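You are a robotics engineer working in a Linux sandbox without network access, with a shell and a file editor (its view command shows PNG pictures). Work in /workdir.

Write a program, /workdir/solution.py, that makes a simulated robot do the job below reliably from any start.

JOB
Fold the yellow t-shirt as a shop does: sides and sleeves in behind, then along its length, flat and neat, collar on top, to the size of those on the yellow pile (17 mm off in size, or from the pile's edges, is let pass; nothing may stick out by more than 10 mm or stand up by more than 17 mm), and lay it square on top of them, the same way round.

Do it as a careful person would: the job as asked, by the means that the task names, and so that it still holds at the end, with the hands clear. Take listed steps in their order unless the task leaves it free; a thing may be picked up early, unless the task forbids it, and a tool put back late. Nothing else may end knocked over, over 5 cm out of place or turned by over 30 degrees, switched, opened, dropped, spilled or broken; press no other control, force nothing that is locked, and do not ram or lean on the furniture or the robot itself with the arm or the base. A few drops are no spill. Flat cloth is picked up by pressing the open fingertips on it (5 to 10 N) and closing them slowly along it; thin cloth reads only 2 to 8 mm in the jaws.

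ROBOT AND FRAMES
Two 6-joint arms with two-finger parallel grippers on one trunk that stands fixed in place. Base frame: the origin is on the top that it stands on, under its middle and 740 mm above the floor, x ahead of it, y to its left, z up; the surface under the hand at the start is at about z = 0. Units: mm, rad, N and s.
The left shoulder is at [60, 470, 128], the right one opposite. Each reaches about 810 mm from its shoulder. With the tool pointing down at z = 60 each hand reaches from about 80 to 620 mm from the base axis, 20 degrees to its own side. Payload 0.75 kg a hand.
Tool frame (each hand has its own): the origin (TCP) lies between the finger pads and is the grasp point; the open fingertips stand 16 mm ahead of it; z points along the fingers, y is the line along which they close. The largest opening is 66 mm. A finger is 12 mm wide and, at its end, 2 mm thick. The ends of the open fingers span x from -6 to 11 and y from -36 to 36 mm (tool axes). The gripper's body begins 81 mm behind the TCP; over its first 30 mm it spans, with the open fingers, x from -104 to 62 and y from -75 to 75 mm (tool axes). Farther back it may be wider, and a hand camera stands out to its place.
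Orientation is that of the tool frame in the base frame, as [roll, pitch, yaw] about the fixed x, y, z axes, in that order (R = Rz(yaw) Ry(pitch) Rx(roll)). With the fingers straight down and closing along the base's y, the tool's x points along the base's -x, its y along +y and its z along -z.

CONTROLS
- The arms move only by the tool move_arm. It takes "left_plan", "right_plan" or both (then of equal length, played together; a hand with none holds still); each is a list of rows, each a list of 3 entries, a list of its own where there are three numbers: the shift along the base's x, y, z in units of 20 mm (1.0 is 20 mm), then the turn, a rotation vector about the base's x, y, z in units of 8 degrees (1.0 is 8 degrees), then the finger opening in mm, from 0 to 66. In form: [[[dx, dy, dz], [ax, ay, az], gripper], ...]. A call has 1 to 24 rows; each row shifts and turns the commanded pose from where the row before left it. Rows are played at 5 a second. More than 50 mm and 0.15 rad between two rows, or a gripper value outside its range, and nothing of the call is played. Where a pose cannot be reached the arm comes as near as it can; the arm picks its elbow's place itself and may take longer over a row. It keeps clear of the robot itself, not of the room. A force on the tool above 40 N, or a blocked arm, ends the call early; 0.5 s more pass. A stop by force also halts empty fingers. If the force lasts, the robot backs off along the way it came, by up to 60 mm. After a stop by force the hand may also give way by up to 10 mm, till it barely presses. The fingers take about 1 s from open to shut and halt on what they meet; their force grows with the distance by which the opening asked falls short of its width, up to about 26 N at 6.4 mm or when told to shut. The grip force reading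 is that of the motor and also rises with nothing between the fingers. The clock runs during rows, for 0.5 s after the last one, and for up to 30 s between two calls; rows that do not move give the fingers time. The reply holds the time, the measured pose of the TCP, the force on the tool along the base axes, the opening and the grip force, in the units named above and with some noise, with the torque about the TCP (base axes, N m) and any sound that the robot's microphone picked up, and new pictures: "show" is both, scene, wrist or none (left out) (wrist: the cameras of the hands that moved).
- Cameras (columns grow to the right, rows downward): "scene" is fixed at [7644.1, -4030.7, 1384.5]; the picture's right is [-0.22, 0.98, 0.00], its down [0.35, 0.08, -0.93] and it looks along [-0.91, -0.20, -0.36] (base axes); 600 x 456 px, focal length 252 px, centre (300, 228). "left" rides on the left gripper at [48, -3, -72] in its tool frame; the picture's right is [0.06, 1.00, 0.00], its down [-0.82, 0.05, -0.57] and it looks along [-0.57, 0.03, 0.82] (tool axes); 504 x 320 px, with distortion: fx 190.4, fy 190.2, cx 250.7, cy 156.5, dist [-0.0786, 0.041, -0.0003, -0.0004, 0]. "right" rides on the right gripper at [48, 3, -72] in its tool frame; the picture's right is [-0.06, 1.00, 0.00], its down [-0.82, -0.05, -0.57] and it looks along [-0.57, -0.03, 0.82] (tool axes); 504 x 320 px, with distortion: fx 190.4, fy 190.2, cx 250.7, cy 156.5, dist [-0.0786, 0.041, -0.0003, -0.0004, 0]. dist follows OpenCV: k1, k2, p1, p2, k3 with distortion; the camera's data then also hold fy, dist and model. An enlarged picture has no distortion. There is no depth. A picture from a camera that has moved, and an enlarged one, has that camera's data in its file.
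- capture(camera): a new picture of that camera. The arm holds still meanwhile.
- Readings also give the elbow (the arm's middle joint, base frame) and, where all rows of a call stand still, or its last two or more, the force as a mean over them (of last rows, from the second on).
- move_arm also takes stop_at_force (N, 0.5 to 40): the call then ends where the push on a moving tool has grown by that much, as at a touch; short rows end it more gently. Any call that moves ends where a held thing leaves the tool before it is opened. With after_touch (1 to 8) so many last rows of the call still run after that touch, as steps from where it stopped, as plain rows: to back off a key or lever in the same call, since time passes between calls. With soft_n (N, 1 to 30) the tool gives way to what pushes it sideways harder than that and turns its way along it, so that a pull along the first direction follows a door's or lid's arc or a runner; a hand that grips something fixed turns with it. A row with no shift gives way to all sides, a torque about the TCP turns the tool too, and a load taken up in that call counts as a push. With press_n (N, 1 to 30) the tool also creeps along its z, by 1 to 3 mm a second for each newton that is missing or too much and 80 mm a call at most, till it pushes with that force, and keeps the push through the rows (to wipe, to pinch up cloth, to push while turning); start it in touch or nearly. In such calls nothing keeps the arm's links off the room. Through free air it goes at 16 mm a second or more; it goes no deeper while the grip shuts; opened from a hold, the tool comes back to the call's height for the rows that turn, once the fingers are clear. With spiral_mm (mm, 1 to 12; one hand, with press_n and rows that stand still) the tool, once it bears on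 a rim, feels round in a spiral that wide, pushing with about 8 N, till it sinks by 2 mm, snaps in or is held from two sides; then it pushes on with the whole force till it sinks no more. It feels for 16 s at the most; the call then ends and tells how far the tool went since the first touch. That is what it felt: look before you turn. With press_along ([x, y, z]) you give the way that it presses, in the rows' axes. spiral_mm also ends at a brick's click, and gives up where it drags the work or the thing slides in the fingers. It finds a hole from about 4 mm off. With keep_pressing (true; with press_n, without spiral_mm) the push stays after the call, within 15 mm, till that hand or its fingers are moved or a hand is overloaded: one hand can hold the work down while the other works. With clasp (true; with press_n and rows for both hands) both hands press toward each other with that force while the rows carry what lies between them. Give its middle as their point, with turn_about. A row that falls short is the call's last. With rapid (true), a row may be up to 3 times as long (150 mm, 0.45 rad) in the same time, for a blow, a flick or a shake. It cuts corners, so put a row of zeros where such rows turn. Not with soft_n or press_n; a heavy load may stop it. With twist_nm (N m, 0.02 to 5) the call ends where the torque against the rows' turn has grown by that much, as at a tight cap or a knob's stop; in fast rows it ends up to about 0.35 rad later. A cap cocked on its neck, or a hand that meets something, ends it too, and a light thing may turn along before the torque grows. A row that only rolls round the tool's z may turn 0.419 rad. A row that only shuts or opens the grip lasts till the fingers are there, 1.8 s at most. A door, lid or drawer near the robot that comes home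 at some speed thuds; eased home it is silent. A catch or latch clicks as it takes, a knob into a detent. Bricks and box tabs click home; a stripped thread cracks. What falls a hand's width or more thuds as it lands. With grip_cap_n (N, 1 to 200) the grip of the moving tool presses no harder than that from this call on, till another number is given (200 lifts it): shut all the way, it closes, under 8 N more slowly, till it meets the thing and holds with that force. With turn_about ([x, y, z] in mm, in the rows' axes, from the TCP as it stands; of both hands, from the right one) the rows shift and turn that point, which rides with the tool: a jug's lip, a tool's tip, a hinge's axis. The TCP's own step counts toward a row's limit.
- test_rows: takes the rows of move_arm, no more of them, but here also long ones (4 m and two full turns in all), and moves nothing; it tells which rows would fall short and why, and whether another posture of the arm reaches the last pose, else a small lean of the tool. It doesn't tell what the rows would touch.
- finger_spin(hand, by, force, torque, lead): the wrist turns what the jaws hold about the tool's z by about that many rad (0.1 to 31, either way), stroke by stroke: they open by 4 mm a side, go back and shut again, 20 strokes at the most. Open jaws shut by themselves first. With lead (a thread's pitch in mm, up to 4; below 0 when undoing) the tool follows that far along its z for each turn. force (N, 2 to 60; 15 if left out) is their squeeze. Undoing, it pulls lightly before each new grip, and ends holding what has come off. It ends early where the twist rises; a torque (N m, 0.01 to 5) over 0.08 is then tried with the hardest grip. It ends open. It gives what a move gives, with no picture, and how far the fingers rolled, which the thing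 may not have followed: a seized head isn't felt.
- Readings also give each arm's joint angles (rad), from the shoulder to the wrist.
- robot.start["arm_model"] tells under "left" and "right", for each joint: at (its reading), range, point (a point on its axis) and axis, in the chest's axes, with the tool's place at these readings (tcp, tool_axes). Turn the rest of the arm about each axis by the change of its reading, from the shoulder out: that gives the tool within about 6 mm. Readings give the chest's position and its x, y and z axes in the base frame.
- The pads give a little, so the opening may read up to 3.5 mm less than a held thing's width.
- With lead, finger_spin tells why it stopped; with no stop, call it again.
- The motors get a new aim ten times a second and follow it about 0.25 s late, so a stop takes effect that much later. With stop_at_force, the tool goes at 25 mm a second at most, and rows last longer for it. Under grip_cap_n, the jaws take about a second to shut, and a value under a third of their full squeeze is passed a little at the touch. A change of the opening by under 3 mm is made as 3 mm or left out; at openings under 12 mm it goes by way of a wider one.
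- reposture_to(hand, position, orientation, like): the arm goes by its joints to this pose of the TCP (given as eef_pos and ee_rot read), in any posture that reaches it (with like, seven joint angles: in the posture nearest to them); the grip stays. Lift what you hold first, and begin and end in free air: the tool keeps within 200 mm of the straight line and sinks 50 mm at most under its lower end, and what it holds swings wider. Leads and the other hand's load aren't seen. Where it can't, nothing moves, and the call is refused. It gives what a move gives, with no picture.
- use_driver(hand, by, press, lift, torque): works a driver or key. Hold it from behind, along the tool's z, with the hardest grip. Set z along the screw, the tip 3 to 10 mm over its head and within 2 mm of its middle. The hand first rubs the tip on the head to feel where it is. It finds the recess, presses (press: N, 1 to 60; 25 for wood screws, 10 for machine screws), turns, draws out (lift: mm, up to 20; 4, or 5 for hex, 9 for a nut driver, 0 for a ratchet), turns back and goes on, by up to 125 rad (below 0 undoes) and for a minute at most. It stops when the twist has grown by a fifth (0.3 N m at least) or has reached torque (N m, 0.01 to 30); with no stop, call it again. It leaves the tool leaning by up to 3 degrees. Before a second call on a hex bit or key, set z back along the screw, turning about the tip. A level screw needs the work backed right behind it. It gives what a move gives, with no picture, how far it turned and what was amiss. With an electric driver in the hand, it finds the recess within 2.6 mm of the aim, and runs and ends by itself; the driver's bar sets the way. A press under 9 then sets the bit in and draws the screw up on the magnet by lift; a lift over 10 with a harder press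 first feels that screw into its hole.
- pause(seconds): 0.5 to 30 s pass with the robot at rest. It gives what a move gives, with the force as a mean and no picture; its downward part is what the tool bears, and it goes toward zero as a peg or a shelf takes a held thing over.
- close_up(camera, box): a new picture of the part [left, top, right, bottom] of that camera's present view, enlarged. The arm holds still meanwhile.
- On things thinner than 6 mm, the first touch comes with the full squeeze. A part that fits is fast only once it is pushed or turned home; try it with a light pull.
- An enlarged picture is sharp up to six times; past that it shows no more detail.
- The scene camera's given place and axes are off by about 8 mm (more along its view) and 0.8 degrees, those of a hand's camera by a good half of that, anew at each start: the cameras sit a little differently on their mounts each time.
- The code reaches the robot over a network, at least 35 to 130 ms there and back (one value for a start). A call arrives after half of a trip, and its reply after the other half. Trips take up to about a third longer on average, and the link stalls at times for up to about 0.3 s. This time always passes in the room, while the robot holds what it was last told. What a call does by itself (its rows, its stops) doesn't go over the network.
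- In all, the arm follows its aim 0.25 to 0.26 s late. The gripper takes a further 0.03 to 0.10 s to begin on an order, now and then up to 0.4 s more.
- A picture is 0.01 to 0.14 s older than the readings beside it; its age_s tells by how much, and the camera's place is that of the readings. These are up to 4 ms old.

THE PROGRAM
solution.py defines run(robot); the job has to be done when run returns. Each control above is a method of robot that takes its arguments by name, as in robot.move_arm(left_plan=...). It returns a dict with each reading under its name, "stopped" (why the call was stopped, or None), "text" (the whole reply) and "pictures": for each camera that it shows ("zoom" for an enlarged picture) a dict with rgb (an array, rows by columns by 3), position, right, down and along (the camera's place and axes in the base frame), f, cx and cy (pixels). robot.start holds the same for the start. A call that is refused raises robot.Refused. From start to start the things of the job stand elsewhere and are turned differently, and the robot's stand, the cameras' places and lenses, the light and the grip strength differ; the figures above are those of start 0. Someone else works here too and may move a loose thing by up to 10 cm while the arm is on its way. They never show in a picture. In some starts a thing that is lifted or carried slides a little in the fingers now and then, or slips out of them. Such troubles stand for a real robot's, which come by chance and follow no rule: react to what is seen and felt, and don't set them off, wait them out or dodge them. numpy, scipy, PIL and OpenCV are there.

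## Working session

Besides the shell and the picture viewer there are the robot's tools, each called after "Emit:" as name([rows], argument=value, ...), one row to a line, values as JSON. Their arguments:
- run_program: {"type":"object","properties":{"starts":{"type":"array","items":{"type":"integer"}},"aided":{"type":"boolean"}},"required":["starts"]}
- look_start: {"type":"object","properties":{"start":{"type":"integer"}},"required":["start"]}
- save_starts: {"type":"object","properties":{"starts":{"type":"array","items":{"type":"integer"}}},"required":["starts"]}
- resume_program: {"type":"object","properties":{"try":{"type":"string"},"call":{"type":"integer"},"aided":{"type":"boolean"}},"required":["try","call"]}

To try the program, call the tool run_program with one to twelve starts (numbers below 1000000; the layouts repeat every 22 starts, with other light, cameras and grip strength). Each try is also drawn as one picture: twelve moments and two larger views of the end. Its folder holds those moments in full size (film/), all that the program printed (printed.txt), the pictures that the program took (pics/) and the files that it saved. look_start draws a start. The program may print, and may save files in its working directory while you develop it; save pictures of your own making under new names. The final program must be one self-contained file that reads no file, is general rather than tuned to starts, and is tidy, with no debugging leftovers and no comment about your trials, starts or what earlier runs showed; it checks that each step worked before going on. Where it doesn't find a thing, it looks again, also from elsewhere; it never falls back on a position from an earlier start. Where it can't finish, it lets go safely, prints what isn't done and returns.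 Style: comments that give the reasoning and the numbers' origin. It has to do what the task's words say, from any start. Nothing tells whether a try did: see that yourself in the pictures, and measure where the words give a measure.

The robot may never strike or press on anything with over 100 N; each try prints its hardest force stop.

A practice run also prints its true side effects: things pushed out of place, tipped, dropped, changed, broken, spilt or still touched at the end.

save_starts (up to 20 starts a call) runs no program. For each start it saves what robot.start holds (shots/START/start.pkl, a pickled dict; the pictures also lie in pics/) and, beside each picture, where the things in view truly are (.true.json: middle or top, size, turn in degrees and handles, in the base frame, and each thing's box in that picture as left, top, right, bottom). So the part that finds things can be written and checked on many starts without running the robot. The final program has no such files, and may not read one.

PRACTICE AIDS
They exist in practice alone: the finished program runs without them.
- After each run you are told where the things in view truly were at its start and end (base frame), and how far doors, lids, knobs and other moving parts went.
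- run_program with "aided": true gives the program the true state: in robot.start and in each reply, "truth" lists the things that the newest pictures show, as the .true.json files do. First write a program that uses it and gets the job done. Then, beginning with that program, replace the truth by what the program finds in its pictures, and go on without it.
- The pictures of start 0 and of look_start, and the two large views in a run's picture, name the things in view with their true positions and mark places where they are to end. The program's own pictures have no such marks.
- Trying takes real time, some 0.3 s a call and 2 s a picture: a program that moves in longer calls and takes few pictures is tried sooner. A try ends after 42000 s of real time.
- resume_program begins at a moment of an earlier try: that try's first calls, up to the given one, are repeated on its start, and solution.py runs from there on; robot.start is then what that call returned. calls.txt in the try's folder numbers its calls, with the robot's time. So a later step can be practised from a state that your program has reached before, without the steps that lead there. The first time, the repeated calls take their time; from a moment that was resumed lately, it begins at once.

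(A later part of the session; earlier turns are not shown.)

```bash
cd /workdir/dev && cat p4_table.py p5_hands.py
```

```text
# ---------------------------------------------------------------------------
# The table and the pile.
# ---------------------------------------------------------------------------
PACKET = np.array([229., 189.])     # length and width of a shirt on the pile, with its rounded edges
LAYER = 20.7                        # its thickness


class Pile(Frame):
    """The middle of the pile's top shirt, sought near a point; the heading points to its collar."""

    def __init__(self, views, near, within, top):
        self.top = top
        rough, window = Plan(near, within + 150, 4.), Plan((0, 0), 180, 4.)
        solid, ink = (layer.astype(np.float32) for layer in rough.carve(views, top - 8))
        best = -math.inf
        for angle in np.radians(np.arange(0, 360, 6)):
            # A rectangle of cloth with none round it, and with the whole print on it, towards the fold.
            u, v = np.moveaxis(Frame((0, 0), angle).local(window.xy), -1, 0)
            beyond = np.maximum(np.abs(u) - PACKET[0] / 2, np.abs(v) - PACKET[1] / 2)
            face, ring = beyond < -10, (beyond > 5) & (beyond < 30)
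            chest = face & (u > -85) & (u < 25)
            score = (cv2.filter2D(solid, -1, face / face.sum() - 0.6 * ring / ring.sum())
                     + cv2.filter2D(ink, -1, (2. * chest - face) / chest.sum()))
            score[np.linalg.norm(rough.xy - near, axis=2) > within] = -1
            if score.max() > best:
                best, pose = score.max(), np.r_[rough.xy[np.unravel_index(score.argmax(), score.shape)], 100 * angle]

        fine = Plan(pose[:2], 175, 1.5)
        solid, ink = fine.carve(views, top - 8)
        depth = cv2.GaussianBlur(fine.depth(solid), (0, 0), 0.8)
        steps = np.linspace(-.8, .8, 9)
        sides = np.array([(s, side) for s in steps for side in (-1, 1)] + [(-1, s) for s in steps])
        collar = YOKE[np.abs(YOKE[:, 1]) < 75]

        def misses(guess):
            half = guess[3:] / 2
            outline = Frame(guess[:2], guess[2] / 100).world(np.vstack([sides * half, (half[0], 0) - collar]))
            return np.r_[fine.read(depth, outline), (guess[3:] - PACKET + 10) / 3]

        found = fit(misses, np.r_[pose, PACKET - 10])
        super().__init__(found[:2], wrap(found[2] / 100))
        self.sure = best > 1.05 and np.minimum(np.abs(misses(found)), 8).mean() < 3.5
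        NOTE("pile", found[:2], round(math.degrees(self.angle), 1), found[3:], "score", round(best, 2), "miss", np.minimum(np.abs(misses(found)), 8).mean().round(1), top)  # DEV

    def beyond(self, points):
        """How far points lie outside the pile."""
        return np.linalg.norm(np.maximum(np.abs(self.local(points)) - PACKET / 2, 0), axis=-1)

    def spots(self, margin=0., count=(7, 7)):
        half = PACKET / 2 + margin
        return self.area((-half[0], half[0]), (-half[1], half[1]), count)

    def block(self):
        """Points round a box that holds the pile, whose shirts lie a few millimetres askew."""
        return np.array([at(point, z) for point in self.spots(9, (4, 4)) for z in (0, self.top + 3)])

    def measure_top(self, views):
        """The height of a whole number of shirts at which the views agree best on where the print is."""
        plan = Plan(self.origin, 130, 2.)

        def agreement(z):
            inks = [plan.carve([view], z - 6)[1] for view in views]    # the chest lies a little under the collar
            return sum((a * b).sum() / math.sqrt((a * a).sum() * (b * b).sum() + 1) for a, b in itertools.combinations(inks, 2))

        NOTE("tops", [round(agreement(z), 2) for z in LAYER * np.arange(1, 7)])  # DEV
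        return max(LAYER * np.arange(1, 7), key=lambda z: (agreement(z) + 0.01) * (1 - 0.003 * abs(z - self.top)))


class Table:
    """What the robot knows of its table: the bare top, the things on it and the pile."""

    def __init__(self, arms, views):
        self.arms, self.lookouts, self.plan = arms, Lookouts(arms), Plan((0, 0), 850, 5.)
        arms.skyline = lambda points: np.clip(2 * (np.abs(points[:, 0]) - 420), 70, 280)    # till more is known
        self.near = Frame((0, 0), 0).area((-120, 340), (-330, 330))
        overhead = self.lookouts.scan(self.near, enough=0.6, zoom=1)
        views = views + overhead
        balance(views)
        self.pile = Pile(overhead, (60, 0), 420, 3 * LAYER)
        self.find_pile(measure=True)
        for _ in range(3):
            frontier = self.chart(views)
            if len(frontier) < 600:
                break
            views += self.lookouts.scan(frontier[::len(frontier) // 150], enough=0.45, rounds=2, zoom=1)
        KEEP("chart", views)  # DEV
        arms.skyline, arms.side = self.skyline, np.sign(self.plan.xy[self.margin > 0][:, 0].mean())

    def chart(self, views):
        """Finds the table's outline and the things on it.  Returns the unseen places where it may go on."""
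        plan = self.plan
        colour, seen = plan.mosaic(views, 0, [self.pile.block()])
        radius = np.linalg.norm(plan.xy, axis=2)
        grey = plan.opened(seen & (np.ptp(colour, axis=2) < 0.2 * colour.max(2)) & (colour.min(2) > 140), 9)
        labels = ndimage.label(grey)[0]
        sizes = np.bincount(labels[radius < 420], minlength=2)
        bare = grey & np.isin(labels, np.flatnonzero(sizes > 0.15 * sizes[1:].max()))
        if plan.depth(bare).max() < 80:
            raise Trouble("the table is not to be seen")
        hull = cv2.convexHull(np.argwhere(plan.opened(bare & (np.abs(plan.xy[..., 1]) < 560), 45))[:, ::-1].astype(np.int32))
        self.margin = plan.depth(cv2.fillConvexPoly(np.zeros(plan.shape, np.uint8), hull, 1) > 0)
        # What else lies on the table stays there, but for the shirts: they are the only large yellow things.
        labels = ndimage.label(plan.closed(yellow(colour) & seen & (self.margin > 0), 12))[0]
        cloth = (labels > 0) & (np.bincount(labels.ravel()) * plan.cell ** 2 > 15000)[labels]
        loose = plan.xy[cloth & (self.pile.beyond(plan.xy) > 20)]
        self.heap = Frame(np.median(loose, axis=0), 0).area((-115, 115), (-115, 115)) if len(loose) else self.near
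        cloth |= self.pile.beyond(plan.xy) < 20
        self.things = plan.depth(plan.opened(seen & ~bare & (self.margin > 10) & (plan.depth(cloth) < -35), 18))
        self.dev = colour  # DEV
        return plan.xy[~seen & (plan.depth(bare) > -120) & (radius > 250) & (radius < 650)
                       & (self.pile.beyond(plan.xy) > 60)]

    def skyline(self, points):
        """Heights to keep above.  Things on the table are low; off it, the first hand's breadth is seen to be clear."""
        off = np.clip(1.5 * (-self.plan.read(self.margin, points) - 70), 6, 280)
        low = np.where(self.plan.read(self.things, points) > -10, 80, (self.pile.beyond(points) < 12) * (self.pile.top + 8))
        foot = 170 * (np.linalg.norm(np.abs(points[:, :2] - (SHOULDER["left"][0], 0)) - (0, SHOULDER["left"][1]), axis=1) < 58)
        return np.max([off * (np.linalg.norm(points[:, :2], axis=1) > 450), low, foot], axis=0).clip(6)

    def look(self, spots, z, **options):
        arms = self.arms
        if min(arms.tip(h)[2] for h in HANDS) < 260 and arm_gap({h: arms.joints(h) for h in HANDS}) < 120:
            stand_back(arms, *HANDS)
        return self.lookouts.scan(spots, z, **options)

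    def overlook(self):
        """Pictures from one place right over the pile, between which the hand tilts to take in all of it.

        Seen from there, the top shirt's edges hide those of the shirts under it, and by as much on each side.
        """
        arms, middle, hand = self.arms, self.pile.origin, nearer(self.pile.origin)
        stand_back(arms, other(hand))
        options = []
        for height, yaw in itertools.product((340, 380, 430), np.radians(np.arange(0, 360, 15))):
            turns = [tool(yaw, rad(lean) * towards(yaw)) for lean in (6, -10, -26)]
            joints = np.array([inverse(hand, at(middle, height) - r @ CAMERA, r) for r in turns])
            options.append((height / 20 + np.abs(joints[0] - arms.joints(hand)).max(), joints))
        views = []
        for q in easiest(options, lambda poses: sum(100 * overrun(q) + max(0., 25 - pole_gap(hand, q)) for q in poses))[0]:
            arms.travel({hand: np.clip(q, Q_MIN, Q_MAX)}, rest=1, grips={hand: OPEN})
            views.append(arms.view(hand))
        return views

    def sidelong(self):
        """Pictures of the pile from high above and from a step to either side, which together show its height."""
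        arms, hand = self.arms, nearer(self.pile.origin)
        stand_back(arms, other(hand))
        views = self.look(self.pile.spots(20), self.pile.top, hands=[hand], rounds=1, enough=1)
        p, r = forward(hand, arms.joints(hand))[:2]
        for place in (p + 70 * r[:, 1], p - 70 * r[:, 1]):
            q = inverse(hand, place, r)
            if not overrun(q) and pole_gap(hand, q) > 25 and arms.clear({hand: q}):
                arms.swing({hand: q}, rest=1)
                views += shoot(arms, hand)
        return views

    def find_pile(self, measure=False):
        """Looks at the pile from straight above, and again, then all round, if it isn't where it was."""
        for attempt in range(5):
            last, views = self.pile, self.sidelong() if measure else self.overlook()
            MORE("piles", views)  # DEV
            top = last.measure_top([view for view in views if view.dist.any()]) if measure else last.top
            self.pile = Pile(views, last.origin, 130, top)
            if self.pile.sure and np.linalg.norm(self.pile.origin - last.origin) < 35:
                return
            if not self.pile.sure and attempt:
                self.pile = Pile(self.look(self.near, top, enough=0.7, zoom=1), last.origin, 420 if measure else 150, top)
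        raise Trouble("the yellow pile is not to be found")

    def find_shirt(self, spots, z):
        """The shirt as it lies now.  Where it reaches beyond the spots, or isn't among them, the look is widened."""
        views, everywhere = [], self.plan.xy[::12, ::12][self.margin[::12, ::12] > 0]
        for _ in range(5):
            views += self.look(spots, z, rounds=3)
            plan = Plan((spots.max(0) + spots.min(0)) / 2, np.ptp(spots, axis=0) / 2 + 130, 1.5)
            patches = cloth_patches(plan, views, z, [self.pile.block()])
            if patches and patches[0].area > 12000:      # half of what the tightest heap covers
                shirt = patches[0]
                SEEN(self.arms, views, shirt, z)  # DEV
                if np.linalg.norm(shirt.outline[::10, None] - spots, axis=2).min(1).max() < 75:
                    return shirt
                spots = shirt.points[::len(shirt.points) // 150]
            elif spots is everywhere:
                break
            else:
                spots = everywhere
        raise Trouble("the shirt is not to be found on the table")

    def work_place(self):
        """The frame in which the shirt is best spread: clear of all else, and within both hands' reach."""
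        def excess(values, scale):
            return (np.maximum(values, 0) / scale).max(-1) ** 3

        half = np.vstack([np.linspace(a, b, 3) for a, b in zip(HALF_SHIRT, HALF_SHIRT[1:])] + [(120, 60), (300, 60)])
        origins = np.stack(np.mgrid[-400:401:10, -300:301:10], -1).reshape(-1, 1, 2)
        options = []
        for turn in np.radians(np.arange(-72, 73, 4)):
            frame = Frame((0, 0), self.pile.angle + turn)
            # The cloth itself, the nearest places for the hands, and where the hanging sleeves come down.
            cloth, pinched, cuffs = (origins + frame.world(np.vstack([points, np.multiply(points, [1, -1])]))
                                     for points in (half, [(15, 76), (85, 215)], [(-10, 185)]))
            cost = (turn / rad(60)) ** 2 + excess(70 - self.pile.beyond(cloth), 17)
            cost += excess(50 + self.plan.read(self.things, cloth), 17)
            cost += excess(25 - self.plan.read(self.margin, cloth), 32) + excess(105 - np.linalg.norm(cuffs, axis=-1), 22)
            cost += excess(160 - np.linalg.norm(pinched, axis=-1), 20) + excess(125 - np.linalg.norm(cloth, axis=-1), 20)
            cost += 1e3 * (frame.local(origins)[:, 0, 0] < 85 - 0.7 * np.abs(frame.local(origins)[:, 0, 1]))  # ahead of the pole
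            # An upright hand reaches 585 mm from its shoulder, and each 10 degrees of lean add 35 mm.
            for hand, sign in sides_of(frame).items():
                tasks = origins + frame.world(np.multiply([(40, 76), (415, 135), (425, 70)], [1, sign]))
                cost += excess(np.linalg.norm(tasks - SHOULDER[hand][:2], axis=-1) - (535, 580, 600), 48)
                cost += excess(230 - np.linalg.norm(cloth - SHOULDER[hand][:2], axis=-1), 30)
            options.append((cost.min(), Frame(origins[cost.argmin(), 0], wrap(frame.angle))))
        NOTE("work place", *[(round(c, 1), f.origin, round(math.degrees(f.angle))) for c, f in [min(options, key=lambda option: option[0])]])  # DEV
        return min(options, key=lambda option: option[0])[1]


# ---------------------------------------------------------------------------
# Handling cloth: choosing how to hold the hand, pinching and letting go.
# ---------------------------------------------------------------------------
HOPELESS = 14.     # a strain from which on a spot is taken to be out of reach
HELD = 13.         # pinched cloth sits about this far behind the fingertips


def strain(arms, hand, spot, forced=1., beside=None):
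    """How awkward a spot is for a hand.

    `forced` weighs each rad by which the reach turns the tool; `beside` is the other arm's posture.
    """
    q = posture(hand, spot)
    p, r = forward(hand, q)[:2]
    crowding = 0. if beside is None else max(0., 30 - arm_gap({hand: q, other(hand): beside}))
    # A forearm rolled by over a quarter turn means that the wrist is about to pass its straight place.
    return (np.linalg.norm(p + TIP * r[:, 2] - spot[:3]) + 100 * overrun(q) + 20 * max(0., abs(q[3]) - 1.6)
            + 0.6 * max(0., 18 - pole_gap(hand, q, arms.side)) + 0.5 * arms.intrusion(hand, q) + 0.4 * crowding
            + forced * angle_between(r, tool(spot[3], spot[4:])))


def wedging(hand, spot, way):
    """How hard a fingertip is driven into the table for each newton that pushes it along that way.

    From about 0.8 on, friction holds it fast like a stick that is pushed ahead.
    """
    push = np.linalg.solve(give(hand, posture(hand, spot)), at(way, 0))
    return -push[2] / np.linalg.norm(push[:2])


def easiest(options, trouble):
    """Of (cost, thing) pairs, the thing whose cost plus trouble is least, and that sum."""
    best, least = None, math.inf
    for cost, thing in sorted(options, key=lambda option: option[0]):
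        if cost >= least:
            break
        cost += trouble(thing)
        if cost < least:
            best, least = thing, cost
    return best, least


def landing(arms, hand, xy, z, across, slack=rad(45), lean=(0., 0.), dip=0., beside=None, twist=0.):
    """The easiest spot, and its strain, at which both fingertips meet the table, closing about along `across`.

    The tool leans only about its closing line, so that the tips stay level, but for `dip`, by which the
    finger that closes in the direction of `across` stands lower than the other.  The wrist is left room
    to turn the tool by `twist` afterwards.
    """
    options = []
    for turn, side, pitch in itertools.product(np.linspace(-slack, slack, 7), (-1, 1),
                                               np.radians([-30, -20, -10, 0, 10, 20, 28, 35, 41, 46])):
        yaw = across + turn + side * math.pi / 2
        spot = make_spot(xy, z, yaw, pitch * towards(yaw) + dip * towards(across + turn))
        options.append(((turn / rad(25)) ** 2 + np.sum((pitch * towards(yaw) - lean) ** 2) / rad(28) ** 2, spot))

    def trouble(spot):
        way = towards(spot[3] + math.pi / 2)
        stuck = 30 * max(0., wedging(hand, spot, way * np.sign(way @ towards(across))) - 0.6) if dip else 0
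        q = posture(hand, spot)
        roll = max(q[5], q[5] - twist, key=abs)
        wound = 0.2 * (roll ** 2 + (q[3] + roll) ** 2) + 2 * max(0., abs(roll) - 1.8)
        return strain(arms, hand, spot, 50, beside) + stuck + wound

    return easiest(options, trouble)


def aloft(arms, hand, xy, z, yaw, lean=(0., 0.), beside=None, depth=0.):
    """The easiest spot near the wished yaw and lean for a hand that already holds cloth, and its strain.

    What comes to be at xy is the point that lies `depth` behind the fingertips; a matrix gives each direction its own.
    """
    extras = [np.zeros(2)] + [rad(size) * towards(rad(way)) for size in (8, 18, 30, 45, 60) for way in range(0, 360, 30)]
    options = [((turn / rad(15)) ** 2 + extra @ extra / rad(30) ** 2, make_spot(xy, z, yaw + turn, lean + extra))
               for turn in np.radians([0, -15, 15, -35, 35]) for extra in extras]

    def tips(spot):
        return shifted(spot, np.dot(depth, forward(hand, posture(hand, spot))[1][:2, 2])) if np.any(depth) else spot

    best, cost = easiest(options, lambda spot: strain(arms, hand, tips(spot), 0, beside))
    return tips(best), cost


def inward_leans(points):
    """Two grippers are too bulky to stand upright less than 260 mm apart: the lean that each then needs."""
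    line = (points["left"] - points["right"])[:2]
    lean = rad(26) * min(1.1, max(0., (260 - np.linalg.norm(line)) / 120)) * unit(line)
    return {"left": -lean, "right": lean}


def farther_first(points):
    """The hands, the one that has the longer reach first."""
    return sorted(HANDS, key=lambda h: -np.linalg.norm(points[h][:2] - SHOULDER[h][:2]))


def both_aloft(arms, points, z, yaws, leans=None, depth=0.):
    """Spots for two hands that hold cloth and keep clear of each other, and the greater of their strains."""
    spots, worst, beside, leans = {}, 0., None, leans or inward_leans(points)
    for hand in farther_first(points):
        spots[hand], cost = aloft(arms, hand, points[hand], z, yaws[hand], leans[hand], beside, depth)
        worst, beside = max(worst, cost), posture(hand, spots[hand])
    return spots, worst


def edge_offset(view, point, inward, height):
    """How far inwards from a point a picture shows the cloth's edge; 0 if that is hidden."""
    steps = np.arange(-32., 42)
    xy = point + steps[:, None, None] * inward + np.arange(-4, 5, 2)[:, None] * [-inward[1], inward[0]]
    pixels = view.project(np.dstack([xy, np.full(xy.shape[:2], height)]))
    seen = cv2.remap(view.usable(), pixels, None, cv2.INTER_LINEAR).min(1) > 0.1
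    cloth = yellow(cv2.remap(view.rgb, pixels, None, cv2.INTER_LINEAR) * view.gain).mean(1) > 0.5
    # From outside inwards: three steps of bare table, then, after a blurred one or two, four of cloth.
    edges = [k for k in range(5, len(steps) - 4)
             if seen[k - 5:k + 4].all() and cloth[k:k + 4].all() and not cloth[k - 5:k - 2].any()]
    NOTE("  edge", view.hand, steps[edges[0]] if edges else None, int(seen.sum()))  # DEV
    return steps[edges[0]] - 0.5 if edges else 0.


class Grip:
    """A pinch at the cloth's edge.

    The inner finger presses on the cloth, a bite's length inside the edge, and stays there.  The outer one
    comes down on the bare table, a little lower, and sweeps the edge up against it, with all its layers.
    """

    def __init__(self, arms, hand, edge, inward, bite, thick=3.5, scoop=rad(6), slack=rad(45), beside=None, inset=None,
                 level=0.):
        self.arms, self.edge, self.inward, self.bite, self.thick, self.scoop = arms, edge, inward, bite, thick, scoop
        self.inset = inset      # near a corner: the way from the cloth's side to the grip
        self.opening = min(OPEN, bite + 16)
        self.dip = min(math.asin(thick / self.opening), scoop)
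        self.spot, self.cost = landing(arms, hand, edge + bite * inward, level, heading(inward), slack, (0, 0), self.dip, beside)
        # A leaning finger meets the table with one corner of its end, so that is what has to be aimed.
        flank = forward(hand, posture(hand, self.spot))[1][:, 0]
        self.spot = shifted(self.spot, flank * np.clip(30 * flank[2], -8, 4))
        closing = towards(self.spot[3] + math.pi / 2)
        self.way = closing * np.sign(closing @ inward)

    def stage(self, opening):
        """The spot for an opening.  As the fingers close, the tool tilts so that the outer one stays on the table."""
        dip = min(math.asin(self.thick / max(opening, self.thick)), self.scoop)
        return make_spot(self.spot[:2] - self.way * max(opening / 2 - 1.5, 0) * math.cos(dip), *self.spot[2:4],
                         self.spot[4:] + (dip - self.dip) * self.way)

    def start(self):
        return self.stage(self.opening)

    def correct(self, view, height):
        """Shifts the grip to where a close picture shows the cloth's side and edge, whose middle is about that high."""
        shift = np.zeros(2)
        if self.inset is not None:
            side, across = self.edge + 0.8 * self.bite * self.inward - self.inset, unit(self.inset)
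            ray = view.camera()[0] - at(side, height)
            # A side is blunt, so from aslant either its top or its foot seems to stand out.
            shift = across * (edge_offset(view, side, across, height) + 0.6 * height * abs(ray[:2] @ across) / ray[2])
        shift = shift + self.inward * edge_offset(view, self.edge + shift, self.inward, height)
        before, after = self.arms.skyline(self.edge - 32 * self.inward + np.outer((0, 1), shift))
        if after < before + 30:     # unless that brings the outer finger onto the pile
            self.spot = shifted(self.spot, shift)


def stand_off(arms, spots):
    """Brings the open hands to 100 mm from their spots: back along the fingers, if there is room for that."""
    places, beside = {}, None
    for hand, spot in spots.items():
        back = -100 * forward(hand, posture(hand, spot))[1][:, 2]
        places[hand] = easiest([(0, shifted(spot, back, max(back[2], 85))), (2, shifted(spot, z=100))],
                               lambda place: strain(arms, hand, place, beside=beside))[0]
        beside = posture(hand, places[hand])
    arms.travel({h: posture(h, s) for h, s in places.items()}, grips=dict.fromkeys(spots, OPEN), rest=1, learn=0.5)
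    arms.spot.update(places)


def corner_drop(hand, q, opening=0.):
    """How far the fingertips' lowest corner lies under their middle: their ends span -6 to 11 mm along the tool's x."""
    x, y = forward(hand, q)[1][2, :2]
    return max(6 * x, -11 * x) + abs(y) * opening / 2


def pressing(hand, spot, force, opening=0., beyond=1.5):
    """The command that presses the lowest corner of the fingertips straight down at a spot.

    The joints are springs, so it lies below the spot and off to one side, and `beyond` that by some
    millimetres for what isn't known of the height.
    """
    q = posture(hand, spot)
    yielding = give(hand, q)[2]
    way = -yielding * (force + beyond / yielding[2])
    return shifted(spot, way, way[2] + corner_drop(hand, q, opening))


def pinch(arms, spots, opening, stages=None, height=35., force=8.):
    """Presses the fingertips on the cloth and shuts them slowly; `stages` give each hand's spot for an opening.

    A halt over the spot takes out what the joints' friction has left of error.
    """
    Move(arms, spots).to({h: shifted(s, z=height) for h, s in spots.items()}, 20, opening, 5).play(learn=1)
    PEEK(arms, spots, "hover")  # DEV
    near = {h: pressing(h, s, 0, arms.grip[h], -2) for h, s in spots.items()}
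    pressed = {h: pressing(h, s, force, arms.grip[h]) for h, s in spots.items()}
    move = Move(arms, spots).to(near, step=14).to(pressed).to()
    for before, gap in ((opening, 20), (20, 0)):
        move.to({h: pressing(h, stages[h](gap) if stages else s, force, gap) for h, s in spots.items()},
                grip=gap, rows=math.ceil((before - gap) / 7.5))
    if not move.play():
        # Cloth that buckles between the fingers can pass for a lost hold, which ends the call.
        Move(arms, spots).to(grip=0).play()
        NOTE("pinched", {h: (arms.tip(h).round(1).tolist(), arms.width(h), round(arms.floor[h], 1)) for h in spots}, "stopped")  # DEV
        return
    NOTE("pinched", {h: (arms.tip(h).round(1).tolist(), arms.width(h), round(arms.floor[h], 1)) for h in spots})  # DEV
    for hand, spot in spots.items():
        # Each pinch also tells where the table is.
        felt = arms.tip(hand)[2] - corner_drop(hand, arms.joints(hand)) - spot[2]
        arms.floor[hand] = float(np.clip(arms.floor[hand] + 0.6 * np.clip(felt, -6, 4), -8, 10))


def take(arms, grips, edge_height, height=35.):
    """Has each hand look at its edge from close by, and pinch it.  Returns the hands that hold cloth."""
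    stand_off(arms, {h: g.start() for h, g in grips.items()})
    for hand, grip in grips.items():
        view = arms.view(hand)
        MORE("spy", [len(_LOG), view, grip.spot.copy(), grip.inward, grip.bite, edge_height])  # DEV
        grip.correct(view, edge_height)
    pinch(arms, {h: g.start() for h, g in grips.items()}, max(g.opening for g in grips.values()),
          {h: g.stage for h, g in grips.items()}, height)
    for hand, grip in grips.items():
        NOTE("  slid", hand, arms.tip(hand)[:2] - grip.spot[:2])  # DEV
        grip.spot[:2] = arms.tip(hand)[:2]
    return [h for h in grips if holding(arms, [h])]


def holding(arms, hands):
    """Empty fingers read 0; even one layer of cloth keeps them 0.6 mm apart."""
    return all(arms.width(h) > 0.4 for h in hands)


def let_go(arms, hands, opening=30., strokes=None):
    """Opens and rises.

    A stroke is a sideways shift, which lays the pinched bit over: first the finger on that side moves
    away while the other one stays, then the other one follows it, rising.
    """
    PEEK(arms, hands, "held")  # DEV
    opened, stroked = {}, {}
    for hand in hands:
        stroke = (strokes or {}).get(hand, np.zeros(2))
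        closing = forward(hand, arms.joints(hand))[1][:, 1] * opening / 2
        rise = max(0., 10 - arms.spot[hand][2])      # a hand that still presses would scrape along
        opened[hand] = shifted(arms.spot[hand], closing * np.sign(closing[:2] @ stroke), abs(closing[2]) + rise)
        stroked[hand] = shifted(opened[hand], stroke, 0.4 * np.linalg.norm(stroke))

    def eased(spots, rise=0.):
        return {h: aloft(arms, h, s, s[2] + rise, s[3], s[4:],
                         posture(other(h), spots[other(h)] + [0, 0, rise, 0, 0, 0]) if len(spots) > 1 else None)[0]
                for h, s in spots.items()}

    move = Move(arms, hands).to(eased(opened), grip=opening, rows=3).to().to(eased(stroked), step=14)
    if not move.to(eased(stroked, 100)).play():
        Move(arms, hands).to(grip=opening).to({h: shifted(arms.spot[h], z=100) for h in hands}).play()


def stand_back(arms, *hands):
    goals = {h: np.r_[arms.joints(h)[0], DRAWN_IN] for h in hands if not np.allclose(arms.joints(h)[1:], DRAWN_IN)}
    if goals:
        arms.travel(goals, grips=dict.fromkeys(goals, OPEN))


def set_down(arms):
    """Lowers whatever the hands hold onto what lies under them, and lets it go."""
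    spots = {h: arms.spot[h] for h in HANDS if arms.grip[h] == 0}
    if spots:
        Move(arms, spots).to({h: make_spot(s, arms.skyline(s[None, :3])[0] + 8, s[3], s[4:]) for h, s in spots.items()}).play()
        let_go(arms, spots, 38)
```

```bash
cd /workdir/dev && cat p6_spread.py
```

```text
# ---------------------------------------------------------------------------
# Spreading the shirt: it is hung from two points and drawn onto the table,
# by turns towards the robot and away from it, till it lies flat.
# ---------------------------------------------------------------------------
FLAT_AREA = 140000.     # of the shirt without a wrinkle, in square millimetres
PRINT = 3700            # the cells that the whole print covers in a plan view
WIDEST = 440.           # the span at which both hands still reach all over the work place


def far_ends(shirt, frame):
    """The two points of a heap that lie farthest apart, but away from the print, which marks the shirt's middle."""
    rim = shirt.plan.xy[np.abs(shirt.depth - 21) < shirt.plan.cell / 2][::2]
    ink = shirt.printed()
    shy = np.maximum(0, 85 - np.linalg.norm(rim - np.median(ink, axis=0), axis=1)) if len(ink) > 60 else np.zeros(len(rim))
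    spans = np.linalg.norm(rim[:, None] - rim, axis=2)
    worth = spans * (spans < WIDEST) - shy[:, None] - shy
    pair = rim[list(np.unravel_index(worth.argmax(), worth.shape))]
    # The hand on the pile's side reaches round the pole, so it gets the point that lies farther out.
    outer = np.argmax(frame.local(pair) @ (1, -0.8))
    return {hand: pair[outer if sign < 0 else 1 - outer] for hand, sign in sides_of(frame).items()}


def flaw(shirt, yoke, miss):
    """How badly the shirt is spread; 1 is about what the folding can put up with.

    A spread sleeve reaches out 200 to 250 mm.  One that is tucked in would end up crumpled inside the packet.
    """
    room = reaches(shirt, yoke)
    sleeves, hem = room[:, STATIONS < 170].max(1), room[:, -5:-2].mean(1)
    NOTE("flaw", (FLAT_AREA - shirt.area) / 15000, miss / 1.7, sleeves, hem, len(shirt.printed()))  # DEV
    return max(miss / 1.7, (250 - sleeves.min()) / 52, len(shirt.printed()) / 200,
               (FLAT_AREA - shirt.area) / 15000, (WIDTH + 5 - hem.sum()) / 15, np.ptp(hem) / 65)


def squaring(frame, points):
    """The turn that brings the line between the two hands' points square across the frame."""
    return wrap(heading(sides_of(frame)["left"] * frame.axes[1]) - heading(points["left"] - points["right"]))


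class Hold:
    """A point for each hand to hang the shirt by, and the frame's end that they are then laid at: far (1) or near (-1).

    The fingers close along `across`, which a heap leaves free.  `taut` tells that the cloth between the points lies flat.
    """

    def __init__(self, arms, frame, points, end, across=None, taut=False):
        self.arms, self.frame, self.points, self.end, self.taut = arms, frame, points, end, taut
        line = points["left"] - points["right"]
        self.heap, self.across = across is None, heading(line) if across is None else across
        self.span, self.turn = np.linalg.norm(line), squaring(frame, points)
        self.spots, self.costs = {}, {}

    def within_reach(self):
        """Seeks spots at which both hands can pinch at once, with room in the wrists for the turn that follows."""
        beside, leans = None, inward_leans(self.points)
        for hand in farther_first(self.points):
            point, goal = self.points[hand], self.frame.world((LENGTH / 2, 150 * sides_of(self.frame)[hand]))
            self.spots[hand], self.costs[hand] = landing(
                self.arms, hand, point, 3 * self.heap, self.across, rad(90 if self.heap else 45), leans[hand], 0, beside,
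                self.turn - wrap(bearing(hand, goal) - bearing(hand, point)))
            beside = posture(hand, self.spots[hand]) if self.costs[hand] < HOPELESS else None
        NOTE("hold", self.end, round(math.degrees(self.turn)), self.points, self.costs)  # DEV
        return max(self.costs.values()) < HOPELESS


def holds(arms, shirt, frame, end, wobble):
    """The ways to take the shirt next, the best first.  `end` tells whose turn it is: the hem's (1) or the yoke's (-1).

    A shirt that shows neither is taken by two corners of whatever outline it has, chosen anew by the `wobble`.
    """
    (yoke, yoke_miss), (hem, hem_miss) = shirt.match(YOKE), shirt.match(HEM, 25)
    yoke_doubt, hem_doubt = yoke_miss / 2.2, hem_miss / 6      # other parts of an outline fit no better than that
    # A shirt that shows half of its print or more is turned over, by laying the held edge at the other end.
    face = -1 if len(shirt.printed()) > PRINT / 2 else 1
    NOTE("doubts", round(yoke_doubt, 2), round(hem_doubt, 2), face, round(math.degrees(wrap(hem.angle + math.pi - frame.angle))))  # DEV

    def edge(angle, side):
        """By the two corners that lie towards an angle; seen that way, the hands stand as in the frame (1) or swapped."""
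        inner = shirt.plan.xy[shirt.depth > 17]
        local = Frame((0, 0), angle).local(inner)
        return Hold(arms, frame, {h: inner[np.argmax(local @ (1, 0.8 * side * sign))] for h, sign in sides_of(frame).items()},
                    side * face, angle)

    if min(yoke_doubt, hem_doubt) > 1:
        if shirt.area < 0.42 * FLAT_AREA:
            points = far_ends(shirt, frame)
            return [Hold(arms, frame, points, -1), Hold(arms, frame, {h: points[other(h)] for h in HANDS}, -1)]
        return [edge(frame.angle + wobble + math.pi * (side < 0), side) for side in (end, -end)]
    down = yoke.angle if yoke_doubt < hem_doubt else hem.angle + math.pi
    by_hem, by_yoke = edge(down, face), edge(down + math.pi, -face)
    by_hem.taut = abs(by_hem.span - (WIDTH - 30)) < 35
    shoulders = {h: yoke.world((60, 125 * face * sign)) for h, sign in sides_of(frame).items()}
    if yoke_doubt < 1 and abs(wrap(yoke.angle - down)) < rad(30) and shirt.inside([*shoulders.values()]).min() > 5:
        by_yoke = Hold(arms, frame, shoulders, -1, yoke.angle, True)
    if abs(by_hem.turn) < rad(50):
        return [by_hem, by_yoke][::end]
    # The hands can turn the shirt by a good quarter.  One that lies the wrong way round is first hung by a side.
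    sides = sorted((edge(down + turn, side) for turn in (-math.pi / 2, math.pi / 2) for side in (-1, 1)), key=lambda hold: abs(hold.turn))
    return [hold for hold in [by_hem, by_yoke][::1 if hem_doubt < 1 else -1] + sides if abs(hold.turn) < rad(125)]


def seize(arms, point, z, across):
    """Pinches the cloth with the hand that reaches it best.  Returns that hand, if it got hold."""
    options = {h: landing(arms, h, point, z, across, rad(90)) for h in HANDS}
    hand = min(HANDS, key=lambda h: options[h][1] + (h != nearer(point)))
    spot, cost = options[hand]
    if cost < HOPELESS:
        stand_back(arms, other(hand))
        stand_off(arms, {hand: spot})
        pinch(arms, {hand: spot}, 30, height=56, force=6)
        if Move(arms, [hand]).to({hand: shifted(spot, z=25)}).play() and holding(arms, [hand]):
            return hand
        set_down(arms)
    return None


def fetch(arms, point, goal):
    """Draws a point of the cloth a hand's length towards a goal.  Returns whether that could be done."""
    way = unit(goal - point) * min(130, np.linalg.norm(goal - point))
    STAGE("fetch")  # DEV
    hand = seize(arms, point, 1, heading(way))
    if hand:
        Move(arms, [hand]).to({hand: aloft(arms, hand, point + way, 14, arms.spot[hand][3])[0]}).play()
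        let_go(arms, [hand], 36)
    return hand is not None


class Line:
    """Both hands, with the cloth held between them."""

    def __init__(self, arms):
        self.arms, self.held = arms, dict(arms.spot)
        line = (self.held["left"] - self.held["right"])[:2]
        self.middle, self.span, self.side = self.held["right"][:2] + line / 2, np.linalg.norm(line), heading(line)

    def spots(self, centre, z, span, turn):
        """The spots that have the line's middle there and the line turned by that much, and their strain."""
        half = span / 2 * towards(self.side + turn)
        return both_aloft(self.arms, {"left": centre + half, "right": centre - half}, z,
                          {h: self.held[h][3] + turn for h in HANDS})

    def stretch(self):
        """Parts the hands step by step till the cloth holds them back.  Returns the span at which it is just taut."""
        arms = self.arms
        across = unit((arms.spot["left"] - arms.spot["right"])[:2])

        def spans():
            return np.array([(arms.spot["left"] - arms.spot["right"])[:2], (arms.tip("left") - arms.tip("right"))[:2]]) @ across

        # The two arms give 2 mm for each newton and the grip slips at about 10 N, hence the short steps.
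        slack = []
        while holding(arms, HANDS) and spans()[0] < WIDEST and all(strain(arms, h, arms.spot[h], 0) < 5 for h in HANDS):
            Move(arms, HANDS).to({h: shifted(arms.spot[h], sign * 6.5 * across) for h, sign in zip(HANDS, (1, -1))}).play()
            slack.append(spans() @ (1, -1))
            if slack[-1] > min(*slack, 1) + 6:
                break
        NOTE("stretch", np.array(slack), spans())  # DEV
        return spans()[1] - 4


def trail(arms, frame):
    """If one hand holds the shirt, lifts it clear, shakes it loose and draws it out along the frame's middle."""
    held = [h for h in HANDS if arms.grip[h] == 0 and holding(arms, [h])]
    if len(held) == 1:
        hand = held[0]
        stand_back(arms, other(hand))
        move, roll = Move(arms, held), arms.spot[hand][3] - bearing(hand, arms.spot[hand])
        aside, hang = 45 * sides_of(frame)[hand], LENGTH + 50
        way = [(arms.spot[hand][:2], max(arms.spot[hand][2], 330), 42)] + [
            (frame.world((u, aside)), z, step) for u, z, step in
            ((200, hang, 42), (260, hang, 60), (170, hang, 60), (260, hang, 60), (380, hang - 50, 42), (90, 45, 42), (50, 14, 30))]
        for point, z, step in way:
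            move.to({hand: aloft(arms, hand, point, z, roll + bearing(hand, point))[0]}, step)
        move.play()
    set_down(arms)


def hang_and_lay(table, frame, hold):
    """Lifts the shirt by a hold till it hangs free, and draws it onto the frame.  Returns whether both hands kept it.

    If the span that makes it taut is not known, that is felt for, and the cloth is shaken out.
    """
    arms = table.arms
    STAGE(f"hang heap={hold.heap} end={hold.end}")  # DEV
    stand_off(arms, hold.spots)
    pinch(arms, hold.spots, 30 if hold.heap else 28, height=56 if hold.heap else 35, force=6)
    line, way = Line(arms), hold.end * frame.axes[0]
    if not (Move(arms, HANDS).to({h: make_spot(s, 45, s[3], s[4:]) for h, s in line.held.items()}).play() and holding(arms, HANDS)):
        set_down(arms)
        return False
    # How long the cloth hangs; a heap is also dragged some way, which rolls out corners that have landed tucked under.
    length, drag = (300, 75) if hold.heap else (400 if hold.end > 0 else 380, 0)
    top, rest = max(length + 35, 370), frame.world((LENGTH - 27 if hold.end > 0 else 45, 0))
    centre, turn = rest - way * (0.65 * length + 25), squaring(frame, line.held)
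    # Only a small heap is sure to have slack between the hands.
    span = hold.span + 5 if hold.taut else line.span + (30 if hold.heap and line.span < 230 else -8)
    move = Move(arms, HANDS).to(line.spots((line.middle + centre) / 2, 0.55 * top, (span + line.span) / 2, 0.7 * turn)[0], 42)
    move.to(line.spots(centre, top, span, turn)[0], 42)
    if not hold.taut:
        move.play(learn=1)
        span, move = line.stretch(), Move(arms, HANDS)
        if not holding(arms, HANDS):
            trail(arms, frame)
            return False
        for shift in (50, -50, 50):
            move.to(line.spots(centre + way * shift, top, span - 10, turn)[0], 105 if top < 400 else 55)

    def trouble(place):
        spots, cost = line.spots(place, 12, span, turn)
        return cost + sum(max(0., 45 - table.pile.beyond(spot)) for spot in spots.values())

    rest = easiest([(np.hypot(*shift) / 15, rest + np.array(shift) @ frame.axes)
                    for shift in itertools.product(-hold.end * np.arange(0, 91, 30), (-50, -25, 0, 25, 50))], trouble)[0]
    NOTE("rest", frame.local(rest), span, round(math.degrees(turn)))  # DEV
    # What is dragged comes down nearer to the middle between the arms, where both reach it well.
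    touch = rest - way * (length + drag) - (0, 0.55 * drag * np.sign(frame.origin[1]))
    for place, z, step in ((touch - 10 * way, top, 42), (touch - 10 * way, top, 42), (touch, length - 15, 42),
                           (rest - 45 * way, 45, 42), (rest, 12, 30)):
        move.to(line.spots(place, z, span, turn)[0], step, rows=2)
    if not move.play():
        if not holding(arms, HANDS) and arms.tip("left")[2] > 150:
            trail(arms, frame)
            return False
        Move(arms, HANDS).to(line.spots(rest, 20, span, turn)[0]).play()
    let_go(arms, HANDS, 38, dict.fromkeys(HANDS, 8 * way))
    return True


def spread(table, shirt):
    """Gets the shirt to lie flat and face down, with its collar towards the robot.  Returns it and its yoke's frame."""
    arms, frame, end = table.arms, table.work_place(), 1
    for attempt in range(22):
        options = holds(arms, shirt, frame, end, rad(45) * (0, 0, 1, -1, 0)[attempt % 5])
        hold = next((hold for hold in options if hold.within_reach()), None)
        if hold is None:
            hand = max(HANDS, key=options[0].costs.get)
            goal = frame.world((LENGTH / 3, 70 * sides_of(frame)[hand]))
            if not (fetch(arms, options[0].points[hand], goal) or fetch(arms, shirt.centre, goal)):
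                raise Trouble("the shirt is out of reach")
            shirt = table.find_shirt(Frame((shirt.centre * 2 + goal) / 3, 0).area((-170, 170), (-170, 170)), 8)
            continue
        laid = hang_and_lay(table, frame, hold)
        FAKE(table, frame, "flat")  # DEV
        if attempt == 0:
            table.find_pile()     # it may have been moved meanwhile
            frame = table.work_place()
        shirt = table.find_shirt(frame.shirt_spots(), 5)
        yoke, miss = shirt.match(YOKE)
        if flaw(shirt, yoke, miss) < min(0.9 + 0.05 * attempt, 1.4) and abs(wrap(yoke.angle - frame.angle)) < rad(22):
            return shirt, yoke
        if laid:      # it is the end that hangs down that comes right
            end = -hold.end
    raise Trouble("the shirt would not spread out flat")


def unfold(table):
    """Undoes a folding that has gone wrong: one hand lifts the shirt by its collar, off the table or off the pile."""
    arms, frame, pile = table.arms, table.work_place(), table.pile
    for attempt in range(3):
        try:
            shirt = table.find_shirt(frame.shirt_spots(120, False), 10)
            points = shirt.plan.xy[shirt.depth > 14 + 6 * attempt]
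            point, level = points[np.linalg.norm(points - frame.origin, axis=1).argmin()], 0
        except Trouble:
            point, level = pile.world((80 - 50 * attempt, 0)), pile.top
        STAGE("unfold")  # DEV
        if seize(arms, point, level, frame.angle + math.pi / 2):
            trail(arms, frame)
            FAKE(table, frame, "flat")  # DEV
            return table.find_shirt(frame.shirt_spots(), 8)
    raise Trouble("the shirt could not be picked up again")
```

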